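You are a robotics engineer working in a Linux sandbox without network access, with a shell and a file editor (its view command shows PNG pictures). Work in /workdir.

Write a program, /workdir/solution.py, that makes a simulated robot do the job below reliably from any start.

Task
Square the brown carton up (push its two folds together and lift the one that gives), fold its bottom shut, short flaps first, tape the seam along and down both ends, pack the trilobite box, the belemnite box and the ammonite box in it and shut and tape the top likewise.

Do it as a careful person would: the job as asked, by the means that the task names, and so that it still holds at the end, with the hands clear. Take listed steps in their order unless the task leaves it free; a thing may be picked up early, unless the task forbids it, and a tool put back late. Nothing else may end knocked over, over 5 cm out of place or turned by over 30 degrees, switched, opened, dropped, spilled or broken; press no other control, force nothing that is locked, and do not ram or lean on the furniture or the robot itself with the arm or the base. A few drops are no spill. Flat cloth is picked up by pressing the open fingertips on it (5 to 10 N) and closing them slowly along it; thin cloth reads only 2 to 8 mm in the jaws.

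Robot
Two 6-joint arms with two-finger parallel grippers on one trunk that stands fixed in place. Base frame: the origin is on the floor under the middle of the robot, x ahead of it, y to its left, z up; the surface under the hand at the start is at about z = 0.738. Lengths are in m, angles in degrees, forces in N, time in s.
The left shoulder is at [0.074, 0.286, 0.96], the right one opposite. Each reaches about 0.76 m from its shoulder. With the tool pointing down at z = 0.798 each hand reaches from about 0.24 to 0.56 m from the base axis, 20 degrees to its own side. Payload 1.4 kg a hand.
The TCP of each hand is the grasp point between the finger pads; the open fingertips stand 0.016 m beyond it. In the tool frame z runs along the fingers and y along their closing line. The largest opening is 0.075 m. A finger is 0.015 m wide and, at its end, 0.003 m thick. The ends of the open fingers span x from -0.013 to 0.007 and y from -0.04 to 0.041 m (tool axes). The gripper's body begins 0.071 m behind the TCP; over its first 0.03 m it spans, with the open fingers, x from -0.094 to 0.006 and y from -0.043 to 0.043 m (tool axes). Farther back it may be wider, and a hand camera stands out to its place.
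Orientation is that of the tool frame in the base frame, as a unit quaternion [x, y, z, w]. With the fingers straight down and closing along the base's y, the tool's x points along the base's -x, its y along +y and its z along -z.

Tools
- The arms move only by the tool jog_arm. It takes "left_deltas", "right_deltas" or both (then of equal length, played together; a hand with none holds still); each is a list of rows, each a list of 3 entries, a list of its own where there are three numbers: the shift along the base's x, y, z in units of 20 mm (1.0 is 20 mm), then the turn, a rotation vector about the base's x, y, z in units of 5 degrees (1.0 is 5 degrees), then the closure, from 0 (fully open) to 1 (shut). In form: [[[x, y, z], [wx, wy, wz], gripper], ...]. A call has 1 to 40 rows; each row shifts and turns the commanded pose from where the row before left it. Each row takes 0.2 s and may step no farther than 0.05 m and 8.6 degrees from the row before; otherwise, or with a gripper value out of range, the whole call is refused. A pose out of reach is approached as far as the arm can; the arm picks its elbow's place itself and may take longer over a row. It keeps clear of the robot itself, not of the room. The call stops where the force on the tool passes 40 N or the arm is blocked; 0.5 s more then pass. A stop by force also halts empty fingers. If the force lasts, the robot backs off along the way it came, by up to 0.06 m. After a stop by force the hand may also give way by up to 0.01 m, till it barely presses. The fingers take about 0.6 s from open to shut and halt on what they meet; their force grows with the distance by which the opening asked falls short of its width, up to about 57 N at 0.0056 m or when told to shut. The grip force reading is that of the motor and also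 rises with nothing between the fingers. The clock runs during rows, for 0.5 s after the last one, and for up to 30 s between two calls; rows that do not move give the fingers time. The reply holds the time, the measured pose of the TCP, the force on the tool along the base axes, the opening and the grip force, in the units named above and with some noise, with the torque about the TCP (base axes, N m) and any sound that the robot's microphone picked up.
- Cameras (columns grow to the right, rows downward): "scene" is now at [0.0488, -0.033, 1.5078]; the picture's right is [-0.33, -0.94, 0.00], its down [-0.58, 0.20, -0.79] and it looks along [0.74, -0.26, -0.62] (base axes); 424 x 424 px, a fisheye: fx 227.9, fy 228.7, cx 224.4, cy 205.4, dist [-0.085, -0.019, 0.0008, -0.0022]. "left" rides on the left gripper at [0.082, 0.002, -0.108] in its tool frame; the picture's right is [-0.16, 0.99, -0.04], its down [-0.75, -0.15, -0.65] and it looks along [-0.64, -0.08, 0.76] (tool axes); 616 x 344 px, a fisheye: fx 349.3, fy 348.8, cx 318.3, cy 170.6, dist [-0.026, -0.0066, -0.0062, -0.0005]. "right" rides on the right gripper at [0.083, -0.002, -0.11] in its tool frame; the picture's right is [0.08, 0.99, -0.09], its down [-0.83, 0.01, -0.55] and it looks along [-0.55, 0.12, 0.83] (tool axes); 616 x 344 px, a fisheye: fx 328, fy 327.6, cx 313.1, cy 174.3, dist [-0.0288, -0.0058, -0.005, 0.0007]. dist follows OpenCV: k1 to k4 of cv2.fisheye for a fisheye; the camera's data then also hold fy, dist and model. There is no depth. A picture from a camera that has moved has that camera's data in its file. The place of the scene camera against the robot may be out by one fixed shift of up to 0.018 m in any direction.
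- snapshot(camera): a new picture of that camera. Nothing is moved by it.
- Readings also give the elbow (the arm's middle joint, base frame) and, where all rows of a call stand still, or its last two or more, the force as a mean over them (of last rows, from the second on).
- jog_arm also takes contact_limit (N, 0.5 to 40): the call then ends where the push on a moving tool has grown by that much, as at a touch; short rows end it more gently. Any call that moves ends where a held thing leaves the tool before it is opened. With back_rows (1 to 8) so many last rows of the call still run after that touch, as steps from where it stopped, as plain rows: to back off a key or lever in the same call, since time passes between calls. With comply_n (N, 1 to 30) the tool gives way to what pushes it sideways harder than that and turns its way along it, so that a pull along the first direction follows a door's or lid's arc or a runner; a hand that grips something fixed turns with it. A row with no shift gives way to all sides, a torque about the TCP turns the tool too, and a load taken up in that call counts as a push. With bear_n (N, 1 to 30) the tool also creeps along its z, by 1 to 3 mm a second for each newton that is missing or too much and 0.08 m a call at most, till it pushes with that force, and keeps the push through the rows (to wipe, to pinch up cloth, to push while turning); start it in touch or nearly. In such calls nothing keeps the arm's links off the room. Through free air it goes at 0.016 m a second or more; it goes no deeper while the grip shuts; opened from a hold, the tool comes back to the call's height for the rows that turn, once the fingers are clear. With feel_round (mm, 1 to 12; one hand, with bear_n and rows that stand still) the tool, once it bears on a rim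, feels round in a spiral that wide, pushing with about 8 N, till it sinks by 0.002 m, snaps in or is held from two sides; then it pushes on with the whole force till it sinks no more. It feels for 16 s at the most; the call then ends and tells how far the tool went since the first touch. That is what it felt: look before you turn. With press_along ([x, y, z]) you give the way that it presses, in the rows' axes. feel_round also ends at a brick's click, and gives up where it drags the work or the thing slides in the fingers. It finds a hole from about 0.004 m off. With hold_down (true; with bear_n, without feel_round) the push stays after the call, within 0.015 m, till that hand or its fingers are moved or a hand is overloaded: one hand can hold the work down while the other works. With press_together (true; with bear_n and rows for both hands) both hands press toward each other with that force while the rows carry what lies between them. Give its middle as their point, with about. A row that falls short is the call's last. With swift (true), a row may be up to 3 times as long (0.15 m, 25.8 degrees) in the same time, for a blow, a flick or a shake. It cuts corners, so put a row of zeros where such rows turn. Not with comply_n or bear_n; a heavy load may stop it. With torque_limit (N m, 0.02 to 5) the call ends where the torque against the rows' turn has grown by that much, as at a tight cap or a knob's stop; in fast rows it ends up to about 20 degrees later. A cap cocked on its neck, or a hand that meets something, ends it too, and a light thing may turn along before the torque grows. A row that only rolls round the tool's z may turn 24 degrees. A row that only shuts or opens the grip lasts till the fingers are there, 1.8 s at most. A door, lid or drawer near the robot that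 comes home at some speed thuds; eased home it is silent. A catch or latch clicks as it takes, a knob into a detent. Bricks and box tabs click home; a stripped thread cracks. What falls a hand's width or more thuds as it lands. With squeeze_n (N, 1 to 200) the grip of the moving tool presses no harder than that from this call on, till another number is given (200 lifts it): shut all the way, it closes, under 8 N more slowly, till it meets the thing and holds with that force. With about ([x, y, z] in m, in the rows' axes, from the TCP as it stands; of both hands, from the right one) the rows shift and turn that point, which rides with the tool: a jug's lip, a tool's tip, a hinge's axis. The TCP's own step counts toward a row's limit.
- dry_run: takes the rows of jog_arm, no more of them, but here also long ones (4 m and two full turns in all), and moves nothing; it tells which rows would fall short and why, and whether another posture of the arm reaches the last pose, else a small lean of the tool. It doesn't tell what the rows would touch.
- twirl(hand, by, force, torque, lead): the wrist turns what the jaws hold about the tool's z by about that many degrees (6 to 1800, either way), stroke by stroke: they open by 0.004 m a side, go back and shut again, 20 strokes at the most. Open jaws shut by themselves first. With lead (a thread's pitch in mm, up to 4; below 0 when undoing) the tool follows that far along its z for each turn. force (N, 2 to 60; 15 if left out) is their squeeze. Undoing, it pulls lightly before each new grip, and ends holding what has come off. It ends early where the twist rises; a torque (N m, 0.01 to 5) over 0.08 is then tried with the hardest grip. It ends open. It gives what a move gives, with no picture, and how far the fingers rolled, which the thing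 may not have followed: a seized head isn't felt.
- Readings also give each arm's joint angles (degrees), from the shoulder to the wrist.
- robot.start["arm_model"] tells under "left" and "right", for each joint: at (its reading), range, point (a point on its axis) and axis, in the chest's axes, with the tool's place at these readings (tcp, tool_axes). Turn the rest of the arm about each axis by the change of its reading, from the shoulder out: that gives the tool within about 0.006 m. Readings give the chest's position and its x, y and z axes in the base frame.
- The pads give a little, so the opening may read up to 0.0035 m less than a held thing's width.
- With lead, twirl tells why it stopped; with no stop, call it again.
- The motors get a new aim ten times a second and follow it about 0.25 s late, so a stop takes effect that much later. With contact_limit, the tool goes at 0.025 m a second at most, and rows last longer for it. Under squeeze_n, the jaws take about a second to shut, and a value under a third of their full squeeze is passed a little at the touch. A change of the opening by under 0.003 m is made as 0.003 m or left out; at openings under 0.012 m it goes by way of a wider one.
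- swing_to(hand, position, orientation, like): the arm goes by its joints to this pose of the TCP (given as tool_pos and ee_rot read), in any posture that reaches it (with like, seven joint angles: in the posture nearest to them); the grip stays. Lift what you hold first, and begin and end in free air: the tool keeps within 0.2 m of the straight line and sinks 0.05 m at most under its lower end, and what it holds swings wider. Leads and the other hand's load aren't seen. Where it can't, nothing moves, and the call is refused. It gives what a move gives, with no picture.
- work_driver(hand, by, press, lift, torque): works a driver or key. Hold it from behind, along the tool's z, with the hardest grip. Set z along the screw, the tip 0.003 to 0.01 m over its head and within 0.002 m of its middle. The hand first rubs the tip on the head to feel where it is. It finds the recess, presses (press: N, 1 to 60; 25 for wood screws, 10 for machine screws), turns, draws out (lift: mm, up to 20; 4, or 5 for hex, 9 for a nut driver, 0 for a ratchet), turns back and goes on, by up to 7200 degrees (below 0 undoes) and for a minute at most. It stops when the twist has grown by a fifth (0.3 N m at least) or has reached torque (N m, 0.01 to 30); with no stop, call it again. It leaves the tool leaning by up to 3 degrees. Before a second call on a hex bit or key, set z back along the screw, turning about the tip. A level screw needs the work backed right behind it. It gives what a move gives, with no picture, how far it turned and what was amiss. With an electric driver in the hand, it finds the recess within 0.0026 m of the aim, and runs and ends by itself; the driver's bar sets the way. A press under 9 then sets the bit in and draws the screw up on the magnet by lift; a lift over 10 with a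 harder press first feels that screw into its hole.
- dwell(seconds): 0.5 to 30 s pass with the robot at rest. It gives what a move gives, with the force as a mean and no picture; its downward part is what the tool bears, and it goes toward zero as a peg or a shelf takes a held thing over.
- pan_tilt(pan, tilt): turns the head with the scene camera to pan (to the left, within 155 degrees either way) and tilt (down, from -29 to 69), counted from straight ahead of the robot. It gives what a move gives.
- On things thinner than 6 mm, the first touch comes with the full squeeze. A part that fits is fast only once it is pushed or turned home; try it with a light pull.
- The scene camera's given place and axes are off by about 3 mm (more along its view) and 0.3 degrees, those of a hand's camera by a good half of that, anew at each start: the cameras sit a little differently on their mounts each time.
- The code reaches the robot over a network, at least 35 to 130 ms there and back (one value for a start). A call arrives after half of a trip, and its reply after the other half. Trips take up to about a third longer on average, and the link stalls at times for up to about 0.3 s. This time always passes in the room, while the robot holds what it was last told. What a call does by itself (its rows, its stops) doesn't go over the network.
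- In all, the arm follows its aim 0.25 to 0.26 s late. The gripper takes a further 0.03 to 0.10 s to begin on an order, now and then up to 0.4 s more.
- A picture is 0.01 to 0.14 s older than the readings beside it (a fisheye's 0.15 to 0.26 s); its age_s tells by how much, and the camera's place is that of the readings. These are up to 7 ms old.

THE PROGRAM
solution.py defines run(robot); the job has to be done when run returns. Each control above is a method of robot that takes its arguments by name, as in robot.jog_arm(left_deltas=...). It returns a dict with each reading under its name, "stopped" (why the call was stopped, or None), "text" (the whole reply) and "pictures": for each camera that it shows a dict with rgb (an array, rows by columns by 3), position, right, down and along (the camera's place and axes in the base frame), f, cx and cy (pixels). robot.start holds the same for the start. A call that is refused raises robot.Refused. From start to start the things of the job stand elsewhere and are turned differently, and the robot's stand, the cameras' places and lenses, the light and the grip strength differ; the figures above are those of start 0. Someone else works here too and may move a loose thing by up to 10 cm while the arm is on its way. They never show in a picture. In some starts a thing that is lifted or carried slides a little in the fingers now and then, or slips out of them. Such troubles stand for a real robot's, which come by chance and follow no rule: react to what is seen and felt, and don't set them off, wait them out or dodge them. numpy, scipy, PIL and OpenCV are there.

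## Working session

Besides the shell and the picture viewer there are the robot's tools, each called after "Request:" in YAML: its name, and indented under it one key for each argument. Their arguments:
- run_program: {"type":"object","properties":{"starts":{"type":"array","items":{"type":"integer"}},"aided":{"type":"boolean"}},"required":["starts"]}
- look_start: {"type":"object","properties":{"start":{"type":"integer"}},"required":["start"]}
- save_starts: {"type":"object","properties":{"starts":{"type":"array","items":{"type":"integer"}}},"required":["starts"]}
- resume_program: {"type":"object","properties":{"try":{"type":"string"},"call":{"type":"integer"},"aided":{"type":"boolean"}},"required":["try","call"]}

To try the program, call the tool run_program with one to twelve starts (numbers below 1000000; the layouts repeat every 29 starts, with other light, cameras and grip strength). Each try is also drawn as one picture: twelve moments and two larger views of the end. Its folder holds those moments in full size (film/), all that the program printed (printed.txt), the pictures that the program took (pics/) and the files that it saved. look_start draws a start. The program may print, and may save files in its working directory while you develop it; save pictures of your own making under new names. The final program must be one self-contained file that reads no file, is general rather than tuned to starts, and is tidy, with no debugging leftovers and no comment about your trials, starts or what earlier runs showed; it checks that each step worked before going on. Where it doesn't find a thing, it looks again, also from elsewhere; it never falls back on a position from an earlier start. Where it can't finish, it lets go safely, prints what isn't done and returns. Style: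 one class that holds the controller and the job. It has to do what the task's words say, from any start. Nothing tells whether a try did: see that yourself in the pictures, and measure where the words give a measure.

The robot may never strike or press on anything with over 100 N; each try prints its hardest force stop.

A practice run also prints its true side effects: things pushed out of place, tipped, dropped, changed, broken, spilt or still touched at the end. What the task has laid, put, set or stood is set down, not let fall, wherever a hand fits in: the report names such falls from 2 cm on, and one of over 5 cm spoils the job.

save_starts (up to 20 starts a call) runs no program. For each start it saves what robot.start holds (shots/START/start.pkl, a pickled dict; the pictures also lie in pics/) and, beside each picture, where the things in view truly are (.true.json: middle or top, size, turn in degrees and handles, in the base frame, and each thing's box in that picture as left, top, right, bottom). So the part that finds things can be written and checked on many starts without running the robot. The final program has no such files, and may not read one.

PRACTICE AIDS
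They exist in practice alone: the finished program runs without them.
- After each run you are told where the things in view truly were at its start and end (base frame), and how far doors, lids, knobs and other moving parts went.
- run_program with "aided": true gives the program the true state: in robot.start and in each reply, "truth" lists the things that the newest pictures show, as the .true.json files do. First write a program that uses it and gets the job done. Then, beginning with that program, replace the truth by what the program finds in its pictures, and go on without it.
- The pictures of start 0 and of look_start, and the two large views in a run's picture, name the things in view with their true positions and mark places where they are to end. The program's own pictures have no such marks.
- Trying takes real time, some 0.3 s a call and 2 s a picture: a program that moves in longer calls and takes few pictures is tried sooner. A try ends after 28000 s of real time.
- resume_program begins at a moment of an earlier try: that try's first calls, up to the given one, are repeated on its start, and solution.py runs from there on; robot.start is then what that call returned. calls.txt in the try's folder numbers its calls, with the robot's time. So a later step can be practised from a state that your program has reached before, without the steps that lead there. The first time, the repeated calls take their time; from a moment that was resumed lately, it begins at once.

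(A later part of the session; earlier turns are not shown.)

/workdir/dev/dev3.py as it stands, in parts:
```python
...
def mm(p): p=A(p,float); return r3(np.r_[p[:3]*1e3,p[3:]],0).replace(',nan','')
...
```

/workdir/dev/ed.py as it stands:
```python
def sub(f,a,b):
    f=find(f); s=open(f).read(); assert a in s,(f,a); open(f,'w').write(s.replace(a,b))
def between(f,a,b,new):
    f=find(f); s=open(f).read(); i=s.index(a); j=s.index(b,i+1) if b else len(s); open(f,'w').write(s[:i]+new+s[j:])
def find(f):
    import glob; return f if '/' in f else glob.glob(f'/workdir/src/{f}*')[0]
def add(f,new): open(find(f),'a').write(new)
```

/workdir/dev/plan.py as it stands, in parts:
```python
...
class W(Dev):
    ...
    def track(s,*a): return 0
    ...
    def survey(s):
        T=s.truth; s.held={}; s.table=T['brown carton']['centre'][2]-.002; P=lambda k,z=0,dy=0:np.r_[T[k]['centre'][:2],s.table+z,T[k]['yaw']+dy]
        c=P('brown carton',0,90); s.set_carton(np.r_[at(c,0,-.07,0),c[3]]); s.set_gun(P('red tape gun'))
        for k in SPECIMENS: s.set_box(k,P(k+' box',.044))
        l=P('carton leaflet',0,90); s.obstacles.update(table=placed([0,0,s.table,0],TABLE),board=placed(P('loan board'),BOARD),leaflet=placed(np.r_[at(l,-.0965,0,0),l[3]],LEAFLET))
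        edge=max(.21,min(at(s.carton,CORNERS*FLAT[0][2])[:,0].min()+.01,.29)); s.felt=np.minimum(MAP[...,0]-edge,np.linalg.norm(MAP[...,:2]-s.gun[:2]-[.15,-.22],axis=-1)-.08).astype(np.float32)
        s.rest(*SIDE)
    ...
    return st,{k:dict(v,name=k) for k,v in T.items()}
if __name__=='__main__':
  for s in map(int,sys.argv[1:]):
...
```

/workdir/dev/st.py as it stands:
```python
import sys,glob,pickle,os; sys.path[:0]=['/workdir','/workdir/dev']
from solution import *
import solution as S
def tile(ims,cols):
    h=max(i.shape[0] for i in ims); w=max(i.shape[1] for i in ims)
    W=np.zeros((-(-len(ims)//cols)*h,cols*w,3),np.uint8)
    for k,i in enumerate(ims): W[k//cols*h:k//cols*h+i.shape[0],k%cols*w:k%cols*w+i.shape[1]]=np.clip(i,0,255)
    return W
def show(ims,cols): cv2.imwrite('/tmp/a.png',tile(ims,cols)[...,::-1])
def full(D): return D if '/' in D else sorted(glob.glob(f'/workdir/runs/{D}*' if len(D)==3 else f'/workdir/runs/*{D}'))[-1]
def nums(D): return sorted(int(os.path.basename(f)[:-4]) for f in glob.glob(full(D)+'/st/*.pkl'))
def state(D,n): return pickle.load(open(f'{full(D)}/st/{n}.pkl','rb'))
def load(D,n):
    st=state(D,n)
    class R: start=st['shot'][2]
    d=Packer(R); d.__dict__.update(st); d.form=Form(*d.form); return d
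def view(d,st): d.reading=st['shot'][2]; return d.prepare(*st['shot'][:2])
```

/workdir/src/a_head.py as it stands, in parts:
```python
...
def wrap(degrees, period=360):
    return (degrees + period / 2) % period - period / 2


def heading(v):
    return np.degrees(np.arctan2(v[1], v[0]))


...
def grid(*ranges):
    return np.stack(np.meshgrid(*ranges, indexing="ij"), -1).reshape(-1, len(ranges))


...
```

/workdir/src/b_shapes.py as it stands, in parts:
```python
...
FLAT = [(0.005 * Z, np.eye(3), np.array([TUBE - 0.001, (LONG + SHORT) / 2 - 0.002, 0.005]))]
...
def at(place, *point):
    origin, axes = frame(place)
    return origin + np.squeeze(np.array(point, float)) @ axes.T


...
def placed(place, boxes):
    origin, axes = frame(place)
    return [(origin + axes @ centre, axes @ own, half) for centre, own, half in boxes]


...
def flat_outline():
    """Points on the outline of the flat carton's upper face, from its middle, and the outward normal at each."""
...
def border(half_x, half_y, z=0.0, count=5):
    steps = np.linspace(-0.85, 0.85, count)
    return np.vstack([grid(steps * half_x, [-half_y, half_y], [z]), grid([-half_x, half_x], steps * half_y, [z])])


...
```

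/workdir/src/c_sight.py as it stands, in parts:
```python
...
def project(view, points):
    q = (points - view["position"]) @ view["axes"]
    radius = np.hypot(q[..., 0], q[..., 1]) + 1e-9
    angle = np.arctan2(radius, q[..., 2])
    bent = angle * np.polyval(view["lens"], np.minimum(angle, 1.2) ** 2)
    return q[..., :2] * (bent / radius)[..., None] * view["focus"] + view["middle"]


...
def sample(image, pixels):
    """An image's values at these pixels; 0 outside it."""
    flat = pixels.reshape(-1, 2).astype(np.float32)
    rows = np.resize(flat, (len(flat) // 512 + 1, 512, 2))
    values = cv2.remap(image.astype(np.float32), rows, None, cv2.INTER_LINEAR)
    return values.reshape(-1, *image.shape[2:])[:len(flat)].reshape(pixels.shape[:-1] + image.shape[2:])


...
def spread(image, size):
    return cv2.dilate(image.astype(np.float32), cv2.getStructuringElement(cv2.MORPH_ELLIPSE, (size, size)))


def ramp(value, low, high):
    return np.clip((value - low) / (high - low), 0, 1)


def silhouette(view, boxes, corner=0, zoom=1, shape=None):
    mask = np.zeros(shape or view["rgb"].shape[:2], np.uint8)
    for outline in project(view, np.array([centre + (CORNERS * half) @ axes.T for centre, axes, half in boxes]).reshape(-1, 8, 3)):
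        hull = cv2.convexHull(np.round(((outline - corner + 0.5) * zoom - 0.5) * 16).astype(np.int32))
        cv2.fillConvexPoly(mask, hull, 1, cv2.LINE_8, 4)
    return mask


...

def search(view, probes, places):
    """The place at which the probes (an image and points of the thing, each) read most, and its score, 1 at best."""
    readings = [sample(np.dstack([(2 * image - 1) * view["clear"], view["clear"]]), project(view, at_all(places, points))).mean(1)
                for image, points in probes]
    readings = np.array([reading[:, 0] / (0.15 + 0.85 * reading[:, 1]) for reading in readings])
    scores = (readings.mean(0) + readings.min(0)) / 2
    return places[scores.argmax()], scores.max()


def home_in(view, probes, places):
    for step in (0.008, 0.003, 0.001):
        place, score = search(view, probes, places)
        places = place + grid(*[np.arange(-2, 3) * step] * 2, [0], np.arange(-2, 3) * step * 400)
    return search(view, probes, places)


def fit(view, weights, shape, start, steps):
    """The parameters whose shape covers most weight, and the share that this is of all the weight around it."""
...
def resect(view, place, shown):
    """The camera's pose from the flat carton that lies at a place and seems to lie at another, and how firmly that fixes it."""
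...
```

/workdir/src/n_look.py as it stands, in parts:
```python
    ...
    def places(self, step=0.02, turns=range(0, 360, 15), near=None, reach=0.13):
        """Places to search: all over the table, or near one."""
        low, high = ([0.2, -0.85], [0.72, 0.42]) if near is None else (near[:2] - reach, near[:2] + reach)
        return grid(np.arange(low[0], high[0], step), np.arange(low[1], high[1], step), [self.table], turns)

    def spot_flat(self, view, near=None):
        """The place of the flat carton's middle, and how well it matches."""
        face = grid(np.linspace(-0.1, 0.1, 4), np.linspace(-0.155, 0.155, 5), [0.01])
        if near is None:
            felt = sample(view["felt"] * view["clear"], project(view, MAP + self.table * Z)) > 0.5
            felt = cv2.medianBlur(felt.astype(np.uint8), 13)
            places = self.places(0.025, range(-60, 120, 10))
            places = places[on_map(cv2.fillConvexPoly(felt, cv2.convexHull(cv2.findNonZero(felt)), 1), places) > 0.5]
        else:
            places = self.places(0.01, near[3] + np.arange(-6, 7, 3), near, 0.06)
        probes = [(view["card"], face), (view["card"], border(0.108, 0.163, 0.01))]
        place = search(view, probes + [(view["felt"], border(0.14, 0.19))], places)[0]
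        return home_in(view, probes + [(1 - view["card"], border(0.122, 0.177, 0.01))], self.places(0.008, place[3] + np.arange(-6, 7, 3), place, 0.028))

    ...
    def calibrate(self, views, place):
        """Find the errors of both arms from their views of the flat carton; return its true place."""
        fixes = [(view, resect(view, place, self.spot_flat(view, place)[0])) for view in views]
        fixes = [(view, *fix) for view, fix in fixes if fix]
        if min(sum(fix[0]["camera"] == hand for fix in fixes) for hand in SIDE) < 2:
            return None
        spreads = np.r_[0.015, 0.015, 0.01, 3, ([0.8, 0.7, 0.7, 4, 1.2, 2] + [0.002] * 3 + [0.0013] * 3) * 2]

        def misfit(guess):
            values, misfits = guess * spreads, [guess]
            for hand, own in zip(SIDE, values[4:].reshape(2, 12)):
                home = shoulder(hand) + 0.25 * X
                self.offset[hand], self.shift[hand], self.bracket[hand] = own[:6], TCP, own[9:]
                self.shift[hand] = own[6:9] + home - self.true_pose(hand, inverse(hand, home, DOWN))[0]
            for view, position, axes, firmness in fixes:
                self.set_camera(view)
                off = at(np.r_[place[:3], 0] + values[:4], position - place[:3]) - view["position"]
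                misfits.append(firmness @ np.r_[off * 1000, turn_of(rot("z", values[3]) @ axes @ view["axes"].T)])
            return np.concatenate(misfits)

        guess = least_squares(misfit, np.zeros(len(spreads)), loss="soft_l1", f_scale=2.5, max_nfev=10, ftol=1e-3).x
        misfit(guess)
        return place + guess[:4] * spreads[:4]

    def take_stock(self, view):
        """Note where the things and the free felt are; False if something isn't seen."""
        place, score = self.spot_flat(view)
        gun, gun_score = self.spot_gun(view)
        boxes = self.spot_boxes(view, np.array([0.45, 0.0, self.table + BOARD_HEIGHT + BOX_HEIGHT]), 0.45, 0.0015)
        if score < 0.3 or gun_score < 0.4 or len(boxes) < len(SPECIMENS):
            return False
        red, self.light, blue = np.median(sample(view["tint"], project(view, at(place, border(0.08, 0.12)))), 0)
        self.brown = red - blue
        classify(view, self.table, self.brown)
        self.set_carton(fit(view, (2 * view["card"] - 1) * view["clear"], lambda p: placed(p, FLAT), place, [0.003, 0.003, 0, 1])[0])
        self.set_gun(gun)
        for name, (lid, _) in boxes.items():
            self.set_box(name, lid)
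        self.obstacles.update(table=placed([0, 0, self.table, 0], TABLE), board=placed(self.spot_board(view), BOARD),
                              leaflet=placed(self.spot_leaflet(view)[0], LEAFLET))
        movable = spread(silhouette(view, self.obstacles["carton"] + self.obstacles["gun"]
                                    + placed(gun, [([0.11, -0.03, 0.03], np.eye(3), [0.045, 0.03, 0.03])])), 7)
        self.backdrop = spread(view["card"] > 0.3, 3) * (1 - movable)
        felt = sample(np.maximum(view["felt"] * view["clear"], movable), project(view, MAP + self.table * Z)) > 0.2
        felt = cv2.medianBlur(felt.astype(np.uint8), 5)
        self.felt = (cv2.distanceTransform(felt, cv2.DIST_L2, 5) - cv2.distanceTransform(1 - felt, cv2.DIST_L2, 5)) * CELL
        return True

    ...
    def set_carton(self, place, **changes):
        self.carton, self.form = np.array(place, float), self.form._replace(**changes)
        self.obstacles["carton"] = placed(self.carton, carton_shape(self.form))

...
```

View /tmp/a.png

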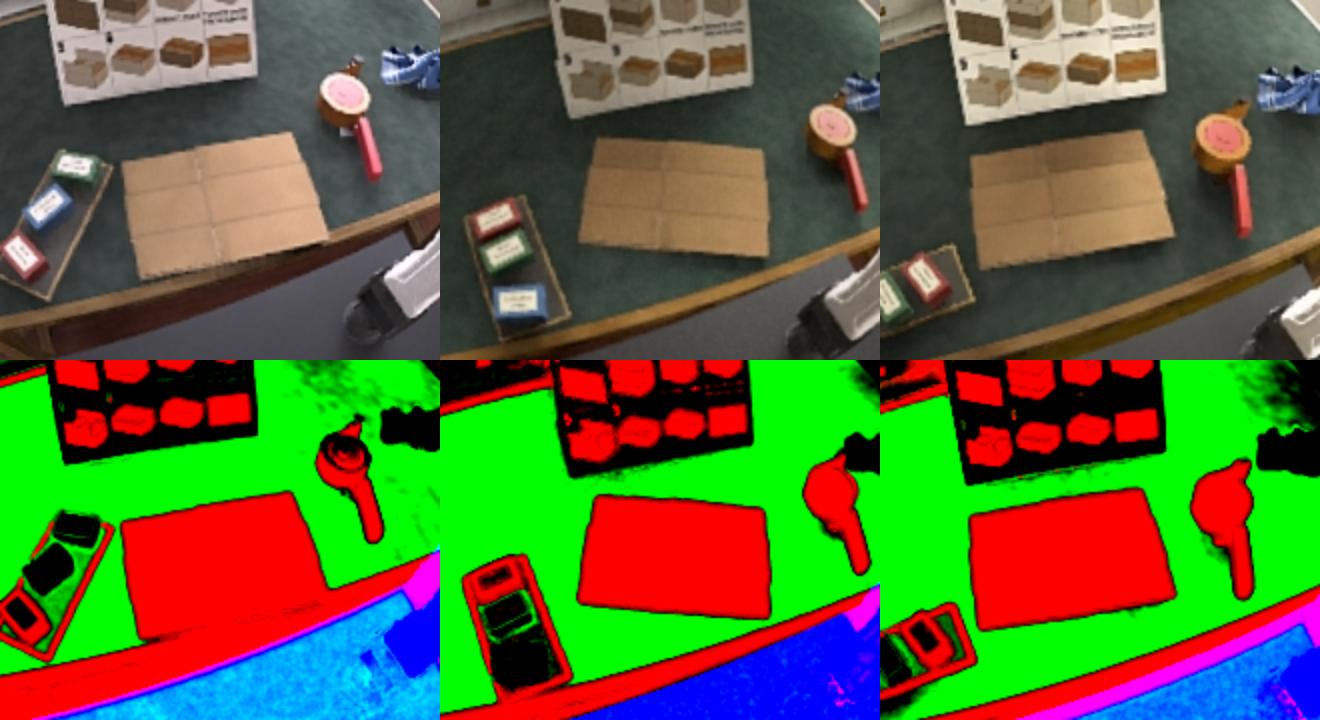

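```bash
cd /workdir && cat > /tmp/e.py <<'EOF'
from ed import *
sub('c_','def search(','''def face_only(view, place):
    """The view without the brown things that are darker than the flat carton, which lies near this place."""
    pixels = project(view, at(place, grid(np.linspace(-0.07, 0.07, 6), np.linspace(-0.12, 0.12, 8), [0.01])))
    blue = view["tint"][..., 2]
    level = np.median(sample(blue, pixels)[np.argsort(sample(view["card"] * view["clear"], pixels) > 0.5, kind="stable")[-24:]])
    return dict(view, card=view["card"] * spread(ramp(blue - level, -0.42, -0.28), 3))


def search(''')
sub('n_','''        fixes = [(view, resect(view, place, self.spot_flat(view, place)[0])) for view in views]
''','''        faces = [face_only(view, place) for view in views]
        fixes = [(view, resect(face, place, self.spot_flat(face, place)[0])) for view, face in zip(views, faces)]
''')
sub('n_','''        self.set_carton(fit(view, (2 * view["card"] - 1) * view["clear"], lambda p: placed(p, FLAT), place, [0.003, 0.003, 0, 1])[0])
''','''        face = face_only(view, place)
        weights = (2 * face["card"] - 1) * view["clear"]
        self.set_carton(fit(view, weights - 0.6 * cv2.blur(weights, (9, 9)), lambda p: placed(p, FLAT), self.spot_flat(face, place)[0],
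                            [0.003, 0.003, 0, 1])[0])
''')
sub('n_','''spread(view["card"] > 0.3, 3) * (1 - movable)''','''spread((view["card"] > 0.3) * (1 - movable), 7)''')
sub('n_','''search(view, probes + [(view["felt"], border(0.14, 0.19))], places)''','''search(view, probes + [(view["felt"] if near is None else 1 - view["card"], border(0.14, 0.19))], places)''')
EOF
dev/py /tmp/e.py; dev/re; cat > dev/t_cal.py <<'EOF'
from st import *
ims=[]
def pic(v,*layers):
    im=(v['rgb']*(.55+.45*v['card'][...,None])).astype(np.uint8).copy()
    for vv,pl,col in layers:
        for p in project(vv,at(pl,flat_outline()[0])): cv2.circle(im,(int(p[0]),int(p[1])),2,col,-1)
    ims.append(cv2.resize(im,None,fx=.55,fy=.55,interpolation=cv2.INTER_AREA))
R0=S.resect; OK=[]
def rs(v,place,shown):
    f=R0(v,place,shown); OK.append(int(f is not None))
    if not f or os.environ.get('ALL'): pic(v,(v,shown,(255,0,0)),*([(dict(v,position=f[0],axes=f[1]),place,(0,255,0))] if f else []))
    return f
S.resect=rs
def replay(D):
    S_=[st for st in (state(D,n) for n in nums(D) if n<100) if 'shot' in st and 'survey' in st['shot'][3]]; it=iter(S_)
    class R: start=S_[0]['shot'][2]
    class P(Packer):
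        travel=rest=call=lambda *a,**k:0
        def look(s,c='scene'): return view(s,next(it))
    d=P(R); del OK[:]
    try: d.survey()
    except StopIteration: print('AGAIN',end=' ')
    d.truth=S_[-1]['truth']; d.scene=view(d,S_[0]); return d
if __name__=='__main__':
  for D in sys.argv[1:]:
    d=replay(D); T=d.truth; c=T['brown carton']; tp=np.r_[c['centre'][:2],c['centre'][2]-.002,c['yaw']+90]; tp[:3]=at(tp,0,-.07,0); e=d.carton-tp; e[3]=wrap(e[3]); a=d.carton; d.track(d.scene)
    l=T['carton leaflet']; L=d.obstacles['leaflet'][0]
    print(D,''.join(map(str,OK)),'err',mm(e),'track',mm((d.carton-a)[:2]),'gun',mm(d.gun[:2]-T['red tape gun']['centre'][:2]),'%.0f'%wrap(d.gun[3]-T['red tape gun']['yaw']),'box',*[mm(b[:2]-T[k+' box']['centre'][:2]) for k,b in d.boxes.items()],'board',mm(d.obstacles['board'][0][0][:2]-T['loan board']['centre'][:2]),'leaf',mm(L[0][:2]-l['centre'][:2]),'%.0f'%wrap(heading(L[1][:,0])-l['yaw']-90))
  if ims: show(ims,4)
EOF
dev/py dev/t_cal.py 2032 2037 2039 2044 2050
```

```text
2032 11111111 err [1,0,-1,0] track [-1,0] gun [3,-4] 0 box [8,3] [7,4] [5,5] board [-5,6] leaf [5,-1] -1
2037 11111101 err [1,-2,-1,0] track [0,0] gun [-3,5] 0 box [3,0] [2,0] [1,-1] board [-38,-6] leaf [4,-9] 1
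2039 11111111 err [3,-2,-1,0] track [-1,1] gun [4,-1] 1 box [8,0] [8,1] [6,2] board [4,3] leaf [9,-1] 0
2044 10111111 err [1,-1,0,0] track [0,0] gun [-5,0] 1 box [1,2] [2,6] [0,4] board [-7,6] leaf [-1,-10] -0
2050 11111111 err [-1,-1,2,0] track [-1,1] gun [-2,3] 2 box [7,5] [5,4] [4,3] board [1,3] leaf [3,-2] -0
```

```bash
cd /workdir && cat > /tmp/e.py <<'EOF'
from ed import *
between('n_','        others = silhouette(view, sum((self.obstacles[name] for name in ("carton", *self.boxes)), []))','    def spot_boxes','''        others = silhouette(view, sum((self.obstacles[name] for name in ("carton", *self.boxes)), []))
        return home_in(dict(view, clear=view["clear"] * (1 - others)),
                       [(view["card"], border(0.057, 0.136, 0.012)), (view["felt"], border(0.074, 0.152))],
                       self.places(0.006, start[3] + np.arange(-21, 22, 3), start, 0.045))[0]

''')
EOF
dev/py /tmp/e.py; dev/re; dev/py dev/t_cal.py 2032 2037 2039 2044 2050 | grep -o "board [^ ]*" | tr '\n' ' '; Q=s/x/x/ dev/lr 2044 78 118
```

```text
board [-5,10] board [-43,-35] board [2,1] board [-2,12] board [3,1] 79 t156 travel<rest r [282,-456,994] e[1,-2,4] q[-37,-4,101,68,86,0] 
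80 t163 travel<stand_up l [360,-106,866] e[-5,2,-12] w41 q[46,34,135,-61,58,-73] 
 seen [493,-172] -17 moved 2 q0.97 err[-1,2]0
82 t165 stand_up l [408,-103,884] e[2,2,3] w41 q[43,37,125,-56,55,-75] 
83 t168 jaws<stand_up l [409,-107,888] e[3,-2,7] w12 q[43,37,125,-57,54,-76] C=[496,-176,805,-17,0] bbf=-3 lw=91
84 t171 stand_up l [400,-154,962] e[-1,-1,-5] w3 q[52,27,116,-39,73,-69] C=[460,-198,844,-7,24] lw=88
85 t177 stand_up l [505,-148,954] e[3,2,4] w3 q[39,49,57,20,57,-25] C=[439,-194,848,10,90] bbf=3 lw=87
86 t178 jaws<stand_up l [503,-148,951] e[1,2,0] w30 q[39,50,57,20,56,-25] bbf=1
87 t180 stand_up l [509,-166,1003] e[4,-1,6] w30 q[39,50,44,31,56,-25] 
88 t184 travel<rest l [281,457,992] e[-1,2,2] w30 q[-35,-6,104,67,91,0] 
 seen [441,-196] 8 moved 10 q0.91 err[2,-1]-2
! is_open True 
== 4 folding the bottom call 90
91 t186 travel<rest l [280,457,992] e[-1,2,2] w30 q[-35,-6,104,67,91,1] 
! plan_short (0.662 z[0.11,-0.39,-0.91]x[0.24,-0.88,0.41] [-25,0,1]) 
92 t191 travel<crease_short r [461,-323,986] e[-2,1,-2] q[11,25,76,79,110,-92] 
 seen [441,-196] 8 moved 0 q0.90 err[2,-1]-2
94 t193 crease_short r [456,-301,966] e[0,0,-1] q[11,25,82,72,111,-94] 
95 t196 crease_short r [445,-232,917] e[-2,1,-5] F[0,1,-4] q[21,30,86,69,111,-83] C=[440,-194,848,10,90] bbf=0 rbf=63
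 # 96 scene rbf=64
 seen [440,-195] 9 moved 2 q0.91 err[0,-1]-1
97 t198 crease_short r [446,-255,888] e[-1,-12,11] F[0,1,-9] q[21,31,90,63,113,-81] C=[436,-165,848,9,90] rbf=70
98 t200 crease_short r [451,-259,999] e[1,-3,3] q[20,25,73,82,111,-85] C=[436,-144,848,10,90] rbf=35
 seen [438,-144] 7 moved 51 q0.89 err[2,0]-3
! plan_short (0.923 z[0.14,-0.24,-0.96]x[-0.02,-0.97,0.24] [-25,0,1]) 
100 t202 travel<crease_short r [449,-244,979] e[1,-2,1] q[20,26,73,79,103,-70] 
 seen [437,-143] 7 moved 1 q0.89 err[2,1]-3
102 t203 crease_short r [446,-221,962] e[-1,-3,-2] q[19,26,79,74,103,-70] 
103 t206 crease_short r [437,-186,915] e[-6,-5,-7] F[0,1,-3] q[24,31,83,68,103,-64] C=[436,-130,848,10,90] bbf=-1 lw=86 rbf=57
 # 104 scene C=[436,-128,848,10,90]
 seen [436,-131] 10 moved 13 q0.92 err[0,-4]-0
105 t208 crease_short r [440,-198,886] e[-7,-10,6] F[2,1,-9] q[25,32,84,65,104,-63] C=[434,-104,848,10,90] rbf=62
106 t210 crease_short r [451,-201,991] e[2,-1,2] q[24,28,67,82,102,-66] C=[436,-85,848,12,90] rbf=35
 seen [438,-87] 10 moved 44 q0.92 err[1,-2]-2
! plan_short (0.638 z[0.37,0.53,-0.77]x[-0.92,0.11,-0.37] [-10,-9,-3]) 
108 t215 travel<crease_short r [419,30,975] e[0,-2,-5] q[34,20,88,36,73,38] 
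 seen [434,-87] 12 moved 4 sk-6 q0.97 err[-2,-2]0
110 t216 crease_short r [413,14,965] e[0,-2,-2] q[34,19,94,30,73,40] 
111 t219 crease_short r [414,-42,930] e[-6,10,7] F[2,-1,-7] q[26,15,109,20,65,34] C=[434,-88,848,11,90] fbf=-3 lbf=50 lw=84
 # 112 scene C=[435,-88,848,11,90]
 seen [435,-88] 12 moved 2 sk-6 q0.93 err[0,0]1
113 t222 crease_short r [412,-45,865] e[-8,-3,-11] F[0,-2,-4] q[24,18,116,12,67,32] C=[426,-98,848,10,90] fbf=-1 lbf=127 lw=87
114 t224 crease_short r [422,-28,1002] e[3,1,5] q[26,10,95,37,69,33] C=[434,-86,848,6,90] lbf=65
 seen [433,-87] 7 moved 7 sk-6 q0.94 err[-1,-1]1
116 t228 travel<flank l [414,43,876] e[-2,1,-3] q[22,37,83,53,64,60] | r [450,-218,880] e[0,-2,1] q[-7,16,119,14,45,-1] C=[442,-206,881,4,88] rbf=47
 seen [466,-183] -23 moved 111 sk-6 q0.74 err[24,23]-27
118 t231 travel<flank l [519,-64,877] e[2,0,-2] q[21,72,39,46,32,71] | r [412,-307,877] e[-3,-4,-2] q[-23,16,118,30,39,-21] NEAR {'r:carton': -24} C=[436,-227,835,84,87] lbf=60
 seen [442,-219] -4 moved 50 sk-6 q0.79 err[6,9]-88
```

```bash
cd /workdir && wc -l src/*.py && cat src/a_head.py src/b_shapes.py src/d_ways.py
```

```text
  147 src/a_head.py
  130 src/b_shapes.py
  185 src/c_sight.py
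   41 src/d_ways.py
  259 src/m_motion.py
  237 src/n_look.py
  265 src/o_carton.py
  301 src/p_tape.py
  173 src/q_pack.py
 1738 total
from collections import namedtuple
from contextlib import suppress

import cv2
import numpy as np
from scipy.optimize import least_squares

# The arms: lengths in m, angles in degrees, torques in N m.
SIDE = {"left": -1.0, "right": 1.0}
MATE = {"left": "right", "right": "left"}
UPPER_ARM, FOREARM, WRIST = 0.264, np.array([0.245, 0.0, 0.06]), 0.074
HAND = np.array([0.044, 0.0, 0.1663])
JOINT_LOW = np.array([-120, -40, 28, -85, 8, -116.0])
JOINT_HIGH = np.array([120, 112, 170, 85, 172, 116.0])
COMPLIANCE = np.array([0.72, 0.72, 0.72, 5.7, 5.7, 5.7])
FLEX = np.array([0.0, 0.06, 0.15, 0.45, 0.9, 0.9])
FRICTION = np.array([0.45, 1.1, 0.75, 0.75, 0.8, 0.6])
TIP = np.array([-0.003, 0.0, 0.016])
TCP = np.zeros(3)
CAMERA = np.array([0.082, 0.0, -0.109])
OPENING = 0.075
X, Y, Z = np.eye(3)


def rot(axis, degrees):
    """Rotation matrix (or an array of them) about a coordinate axis."""
    c, s = np.cos(np.radians(degrees)), np.sin(np.radians(degrees))
    i = "xyz".index(axis)
    j, k = (i + 1) % 3, (i + 2) % 3
    m = np.zeros(np.shape(degrees) + (3, 3))
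    m[..., i, i], m[..., j, j], m[..., k, k], m[..., j, k], m[..., k, j] = 1, c, c, -s, s
    return m


DOWN = rot("y", 180)


def turn_by(vector):
    return cv2.Rodrigues(np.radians(np.asarray(vector, float)))[0]


def turn_of(matrix):
    return np.degrees(cv2.Rodrigues(matrix)[0].ravel())


def from_quaternion(q):
    length = np.linalg.norm(q[:3]) + 1e-12
    return turn_by(np.asarray(q[:3]) / length * np.degrees(2 * np.arctan2(length, q[3])))


def unit(v):
    return np.asarray(v, float) / np.linalg.norm(v, axis=-1, keepdims=True)


def wrap(degrees, period=360):
    return (degrees + period / 2) % period - period / 2


def heading(v):
    return np.degrees(np.arctan2(v[1], v[0]))


def shoulder(hand):
    return np.array([0.06, -0.3 * SIDE[hand], 0.96])


def inverse(hand, p, axes):
    """Joint angles for tool poses."""
    side, fore = SIDE[hand], np.linalg.norm(FOREARM)
    w = p - axes @ HAND - shoulder(hand)
    yaw = np.degrees(np.arctan2(w[..., 1], w[..., 0]))
    m = rot("z", -yaw) @ axes @ rot("y", -90)
    pitch = np.arctan2(-m[..., 2, 0], m[..., 0, 0])
    r = np.hypot(w[..., 0], w[..., 1]) - 0.02 - WRIST * np.cos(pitch)
    z = w[..., 2] + WRIST * np.sin(pitch)
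    cosine = (r * r + z * z - UPPER_ARM ** 2 - fore ** 2) / (2 * UPPER_ARM * fore)
    bend = np.arccos(np.clip(cosine, -1, 1)) - np.maximum(cosine - 1, 0)
    lift = np.degrees(np.arctan2(r, z) - np.arctan2(fore * np.sin(bend), UPPER_ARM + fore * np.cos(bend)))
    elbow = np.degrees(bend + np.arctan2(FOREARM[2], FOREARM[0]))
    return np.stack([side * yaw, lift, elbow, np.degrees(pitch) - lift - elbow + 90,
                     90 - side * np.degrees(np.arcsin(np.clip(m[..., 1, 0], -1, 1))),
                     side * np.degrees(np.arctan2(-m[..., 1, 2], m[..., 1, 1]))], -1)


def forward(hand, q):
    """Tool position and axes, with a point on each joint and its axis."""
    side = SIDE[hand]
    plane = rot("z", side * q[0])
    wrist = plane @ rot("y", q[1] + q[2] + q[3] - 90)
    axes = wrist @ rot("z", -side * (q[4] - 90)) @ rot("x", side * q[5]) @ rot("y", 90)
    points = np.cumsum([shoulder(hand), 0.02 * plane[:, 0], plane @ rot("y", q[1]) @ Z * UPPER_ARM,
                        plane @ rot("y", q[1] + q[2] - 90) @ FOREARM, WRIST * wrist[:, 0], TCP], 0)
    hinges = np.array([side * Z, plane[:, 1], plane[:, 1], plane[:, 1], -side * wrist[:, 2], side * axes[:, 2]])
    return points[-1] + axes @ HAND, axes, points, hinges


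def joint_margin(q):
    return np.minimum(q - JOINT_LOW, JOINT_HIGH - q).min(-1)


# Balls (x, y, z, radius in mm, tool axes) that fill a finger and the rest of a hand.
FINGER_BALLS = np.array([[-9, 1, 12, 3], [3, 1, 12, 3], [-22, 3, -5, 6], [1, 3, -5, 6], [-38, 7, -25, 10],
                         [-20, 7, -25, 10], [-2, 7, -25, 10], [-52, 11, -43, 13], [-28, 11, -43, 13],
                         [-4, 11, -43, 13], [-83, 12, -56, 12]]) / 1000
HAND_BALLS = np.array([[x, y, -76, 15] for x in (-81, -44, -7) for y in (-31, 0, 31)]
                      + [[-44, 0, z, 31] for z in (-110, -140, -170)]
                      + [[x, 0, -124, 6] for x in (0, 25, 50)] + [[87, y, -120, 18] for y in (-8, 8)]) / 1000
STAND = (np.array([0.0, 0.0, 0.828]), np.eye(3), np.array([0.175, 0.46, 0.028]))
POST = (np.array([0.0, 0.0, 1.2]), np.eye(3), np.array([0.105, 0.1, 0.36]))


def arm_balls(hand, p, axes, opening=0.0, cargo=()):
    """Centres and radii of balls that fill the hand and the forearm in these poses; the fingertips come first."""
    q = inverse(hand, p, axes)
    finger = FINGER_BALLS + [0, opening / 2, 0, 0]
    balls = np.vstack([np.stack([finger, finger * [1, -1, 1, 1]], 1).reshape(-1, 4), HAND_BALLS, *cargo])
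    plane = rot("z", SIDE[hand] * q[..., 0])
    link = plane @ rot("y", q[..., 1:4].sum(-1) - 90)
    knuckle = p - axes @ HAND
    wrist = knuckle - WRIST * link[..., 0]
    elbow = shoulder(hand) + 0.02 * plane[..., 0] + (plane @ rot("y", q[..., 1]))[..., 2] * UPPER_ARM
    arm = np.stack([knuckle + 0.06 * link[..., 2]] + [wrist + (elbow - wrist) * k for k in (0, 0.25, 0.5, 0.75, 1)], -2)
    return (np.concatenate([p[..., None, :] + balls[:, :3] @ np.swapaxes(axes, -1, -2), arm], -2),
            np.r_[balls[:, 3], [0.04] * 6])


def box_distance(points, box):
    centre, axes, half = box
    d = np.abs((points - centre) @ axes) - half
    return np.linalg.norm(np.maximum(d, 0), axis=-1) + np.minimum(d.max(-1), 0)


def grid(*ranges):
    return np.stack(np.meshgrid(*ranges, indexing="ij"), -1).reshape(-1, len(ranges))


# Ways through the air: the level, against the higher end, to which both ends are first lifted; the bow upward and backward.
BOWS = [(-1, 0, 0), (-1, 0.03, 0), (-1, 0.06, 0), (-0.03, 0.03, 0), (-1, 0.1, 0), (-1, 0.06, 0.05), (0, 0.06, 0), (-1, 0.15, 0),
        (0.04, 0.04, 0), (-1, 0.15, 0.06), (0.04, 0.06, 0.06), (-1, 0.22, 0), (0.1, 0.04, 0), (-1, 0.22, 0.1), (0.16, 0.04, 0.04)]
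# Small turns with their sizes, and a spread of the tool's orientations, from straight down to level.
TILTS, TILTED = map(np.array, zip(*[(turn_by(spin), np.linalg.norm(spin)) for spin in grid(*[range(-14, 15, 7)] * 3)]))
NUDGES = np.array([turn_by(spin) for spin in grid(*[(-1.5, 0, 1.5)] * 3)])
STANCES = np.array([rot("z", way) @ rot("y", lean) @ rot("z", roll - way) @ DOWN for lean in range(0, 91, 8)
                    for way in np.arange(0, 360, 360 / int(1 + 40 * np.sin(np.radians(lean))))
                    for roll in range(0, 360, 15)])


# The things. The carton's x runs along its short walls and its y along its long walls, from the middle of its foot.
LONG, SHORT, WALL, FLAP, CARD = 0.2, 0.14, 0.091, 0.07, 0.0035
TUBE = WALL / 2 + FLAP + 0.001
UPENDED, UPRIGHT = WALL + FLAP + 0.001, WALL + CARD
FLAT = [(0.005 * Z, np.eye(3), np.array([TUBE - 0.001, (LONG + SHORT) / 2 - 0.002, 0.005]))]
FACES = {"left": Y, "right": -Y, "near": -X, "far": X}
CORNERS = np.array([[i, j, k] for i in (-1, 1) for j in (-1, 1) for k in (-1, 1)])
# The gun's x runs from its handle to its roller; z points up from its middle as it lies.
GUN_HEIGHT, GUN_WEIGHT = 0.029, 4.5
HANDLE, ROLL, ROLLER = np.array([[-0.092, -0.0175, 0], [0.034, 0.0075, 0], [0.141, -0.05, 0]])
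GUN = [(HANDLE, np.eye(3), np.array([0.062, 0.011, 0.016])), (ROLLER, np.eye(3), np.array([0.011, 0.011, 0.027]))] + [
    (ROLL, rot("z", turn), np.array([0.052, 0.0215, 0.025])) for turn in (0, 45, 90, 135)]
RED_PARTS = [(HANDLE, np.eye(3), np.array([0.062, 0.01, 0.016]))] + [
    (ROLL + 0.026 * Z, rot("z", turn), np.array([0.0365, 0.0098, 0.0002])) for turn in range(0, 180, 30)]
GUN_BALLS = np.array([[x, -0.0175, 0, 0.017] for x in (-0.138, -0.11, -0.08, -0.05)]
                     + [[0.034 + x, 0.0075 + y, 0, 0.028] for x in (-0.024, 0.024) for y in (-0.024, 0.024)]
                     + [[0.14, y, z, 0.014] for y in (-0.05, -0.025) for z in (-0.014, 0.014)])
LEAFLET = [(np.array([0.1, 0, 0.095]), rot("y", 18), np.array([0.065, 0.21, 0.15]))]
BOARD = [(0.007 * Z, np.eye(3), np.array([0.062, 0.14, 0.007]))]
TABLE = [(np.array([0.65, -0.2, -0.05]), np.eye(3), np.array([0.5, 1, 0.05]))]
# A box's place is the middle of its lid.
BOX_HEIGHT, BOARD_HEIGHT, BOX_WEIGHT = 0.036, 0.008, 1.1
BOX = [(-BOX_HEIGHT / 2 * Z, np.eye(3), np.array([0.04, 0.025, BOX_HEIGHT / 2]))]
SPECIMENS = {"trilobite": [-0.12, -0.02, 0.14], "belemnite": [-0.055, 0.1, -0.045], "ammonite": [0.26, -0.12, -0.14]}


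def frame(place):
    """Origin and axes that belong to a place (x, y, z, heading)."""
    return np.array(place[:3], float), rot("z", place[3])


def at(place, *point):
    origin, axes = frame(place)
    return origin + np.squeeze(np.array(point, float)) @ axes.T


def at_all(places, points):
    return places[:, None, :3] + points @ rot("z", -places[:, 3])


def placed(place, boxes):
    origin, axes = frame(place)
    return [(origin + axes @ centre, axes @ own, half) for centre, own, half in boxes]


def slab(start, end, across, half_width, half_thickness=0.002):
    along = unit(end - start)
    return ((start + end) / 2, np.stack([across, along, np.cross(across, along)], 1),
            np.array([half_width, np.linalg.norm(end - start) / 2, half_thickness]))


def folds(angle):
    """The folds of the lying carton, opened so far: lower left, lower right, upper right, upper left."""
    lower = np.array([[0, LONG / 2, CARD], [0, -LONG / 2, CARD]])
    return np.vstack([lower, lower[::-1] + SHORT * rot("x", -angle) @ -Y])


def lying_carton(angle, height):
    """Its four sides, with the open end toward the robot; the rim would stand at this height."""
    corners = folds(angle) + (height - UPENDED) / 2 * X
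    return [slab(corners[i - 1], corners[i], X, (height + FLAP) / 2, CARD) for i in range(4)]


def wall(face, skew):
    """The middle of a wall's foot and its outward normal, where the short walls are so far from square."""
    normal, turn = FACES[face], rot("z", skew)
    return (turn @ normal * SHORT / 2, normal) if normal[0] else (normal * LONG / 2, turn @ normal)


def flap_point(height, skew, face, angle, radius, out):
    """A point of an upper flap, bent in so far, of the standing carton with its rim at this height."""
    (foot, normal), c, s = wall(face, skew), np.cos(np.radians(angle)), np.sin(np.radians(angle))
    return foot + (height - CARD * abs(FACES[face][1])) * Z + radius * (c * Z - s * normal) + out * (c * normal + s * Z)


def standing_carton(height, flaps, skew):
    """Its four flaps, then its four walls, then its floor if it is upright."""
    tops, walls = [], []
    for face, angle in zip(FACES, flaps):
        across, half = np.cross(Z, wall(face, skew)[1]), (LONG if FACES[face][0] else SHORT) / 2
        tops.append(slab(*(flap_point(height, skew, face, angle, r, CARD / 2) for r in (0, FLAP)), across, half - 0.004))
        hinge = flap_point(height, skew, face, 0, 0, CARD / 2)
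        walls.append(slab(hinge * [1, 1, 0], hinge, across, half))
    return tops + walls + [(CARD * Z, np.eye(3), np.array([SHORT / 2, LONG / 2, CARD]))] * (height == UPRIGHT)


# Flat, lying or standing; the height of the upper rim when it stands; the angles of the upper flaps; how far from square.
Form = namedtuple("Form", "posture rim flaps skew")


def carton_shape(form):
    if form.posture == "standing":
        return standing_carton(form.rim, form.flaps, form.skew)
    return FLAT if form.posture == "flat" else lying_carton(90 + form.skew, form.rim)


def flat_outline():
    """Points on the outline of the flat carton's upper face, from its middle, and the outward normal at each."""
    middle, end = LONG / 2 - SHORT, -LONG / 2 - SHORT
    edges = [([-0.036, LONG / 2], [0.036, LONG / 2], Y), ([-0.039, end], [0.039, end], -Y)]
    for k in (-1, 1):
        edges += [([0.055 * k, LONG / 2 - CARD], [0.105 * k, LONG / 2 - CARD], Y),
                  ([0.055 * k, end + CARD], [0.108 * k, end + CARD], -Y),
                  ([(TUBE - CARD) * k, LONG / 2 - 0.012], [(TUBE - CARD) * k, middle + 0.012], k * X),
                  ([0.055 * k, middle + CARD], [0.105 * k, middle + CARD], -Y),
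                  ([0.055 * k, middle - CARD], [0.105 * k, middle - CARD], Y),
                  ([TUBE * k, middle - 0.012], [TUBE * k, end + 0.012], k * X)]
    runs = [np.linspace(a, b, int(np.hypot(*np.subtract(a, b)) / 0.012) + 1) for a, b, _ in edges]
    points = np.vstack(runs)
    return (np.c_[points, np.interp(points[:, 1], [middle, LONG / 2], [2 * CARD + 0.005, 2 * CARD])] + SHORT / 2 * Y,
            np.vstack([[edge[2]] * len(run) for edge, run in zip(edges, runs)]))


def ring(centre, radius, count=10):
    return centre + radius * rot("z", np.arange(count) * 360 / count)[:, :, 0]


def border(half_x, half_y, z=0.0, count=5):
    steps = np.linspace(-0.85, 0.85, count)
    return np.vstack([grid(steps * half_x, [-half_y, half_y], [z]), grid([-half_x, half_x], steps * half_y, [z])])


def apart(change):
    """About how far a thing's corners move with this change of its place."""
    return np.linalg.norm(np.r_[change[:2], change[3] / 700])


CELL = 0.005
MAP = grid(np.arange(170) * CELL + 0.05, np.arange(320) * CELL - 1.05, [0]).reshape(170, 320, 3)

# Ways to hold and to press. The best place for the work, which both hands reach well (x, y, heading):
IDEAL = np.array([0.45, -0.2, 0, 10])
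# From this difference in tint on, the seam counts as taped.
TAPED = 0.07
# Where two fingertips squeeze the carton, flat or by the height of its rim: half its size along x and y, height, force.
HUGS = {"flat": (0.095, 0.14, 0.011, 4), UPENDED: (SHORT / 2 + CARD, LONG / 2 + CARD, 0.11, 3.5),
        UPRIGHT: (SHORT / 2 + CARD, LONG / 2 + CARD, 0.07, 6)}
# A squeezing hand's twist, pitch, lean and roll, and the share of the carton's turn that it leaves out.
SQUEEZES = np.vstack([grid(range(-45, 46, 15), [0], (27, 38, 50, 62), range(0, 360, 45), (0, 0.5)),
                      grid(range(-30, 31, 30), (-45, -25, 25), (27, 42), range(0, 360, 90), (0, 0.5))])
# The tool's axes and its TCP in the gun's frame.
GRIPS = {"carrying": (rot("y", -12) @ DOWN, np.array([-0.062, -0.0175, -0.005])),
         "taping": (rot("y", -5) @ DOWN @ rot("z", 180), np.array([-0.045, -0.0175, -0.005]))}
# The flanks of the shut fingers that press on a flap's edge (normal and point), and the fingertips' corner.
FLANKS = [(np.array([-0.777, 0, 0.629]), np.array([-0.025, 0, 0.001]))] + [
    (np.array([0, 0.94 * k, 0.34]), np.array([-0.01, 0.009 * k, -0.003])) for k in (1, -1)]
CORNER = np.array([-0.012, 0, 0.016])
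# A hold on a box is the box's place, the hand's tilt sideways, its lean lengthways and how far from the middle it grips.
HOLDS = grid([0], [0], [0], (0, 180), (-24, -12, 0, 12, 24), (-53, -41, -29, -17, -5, 7, 19, 31, 43), (-0.016, 0))
STRAIGHT = (HOLDS[:, 4] == 0) & (HOLDS[:, 5] == -5) & (HOLDS[:, 6] < 0)
# The boxes go into the carton in a row: how far along it, and with which tilt.
SLOTS = {"trilobite": (-0.055, -20), "belemnite": (0.055, 20), "ammonite": (0, 0)}


def box_pose(hold, above=0.0):
    turn = rot("z", hold[..., 3]) @ rot("x", hold[..., 4])
    return hold[..., :3] + turn[..., 0] * hold[..., 6:] - 0.015 * turn[..., 2] + above * Z, turn @ rot("y", hold[..., 5]) @ DOWN


def squeeze_axes(side, twist, pitch, lean, roll=0):
    return rot("z", twist) @ rot("y", pitch) @ rot("x", side * lean) @ rot("z", roll) @ DOWN


def least(places, cost):
    return places[np.argmin(cost)]


def lack(value, wanted):
    return np.maximum(wanted - value, 0)
```

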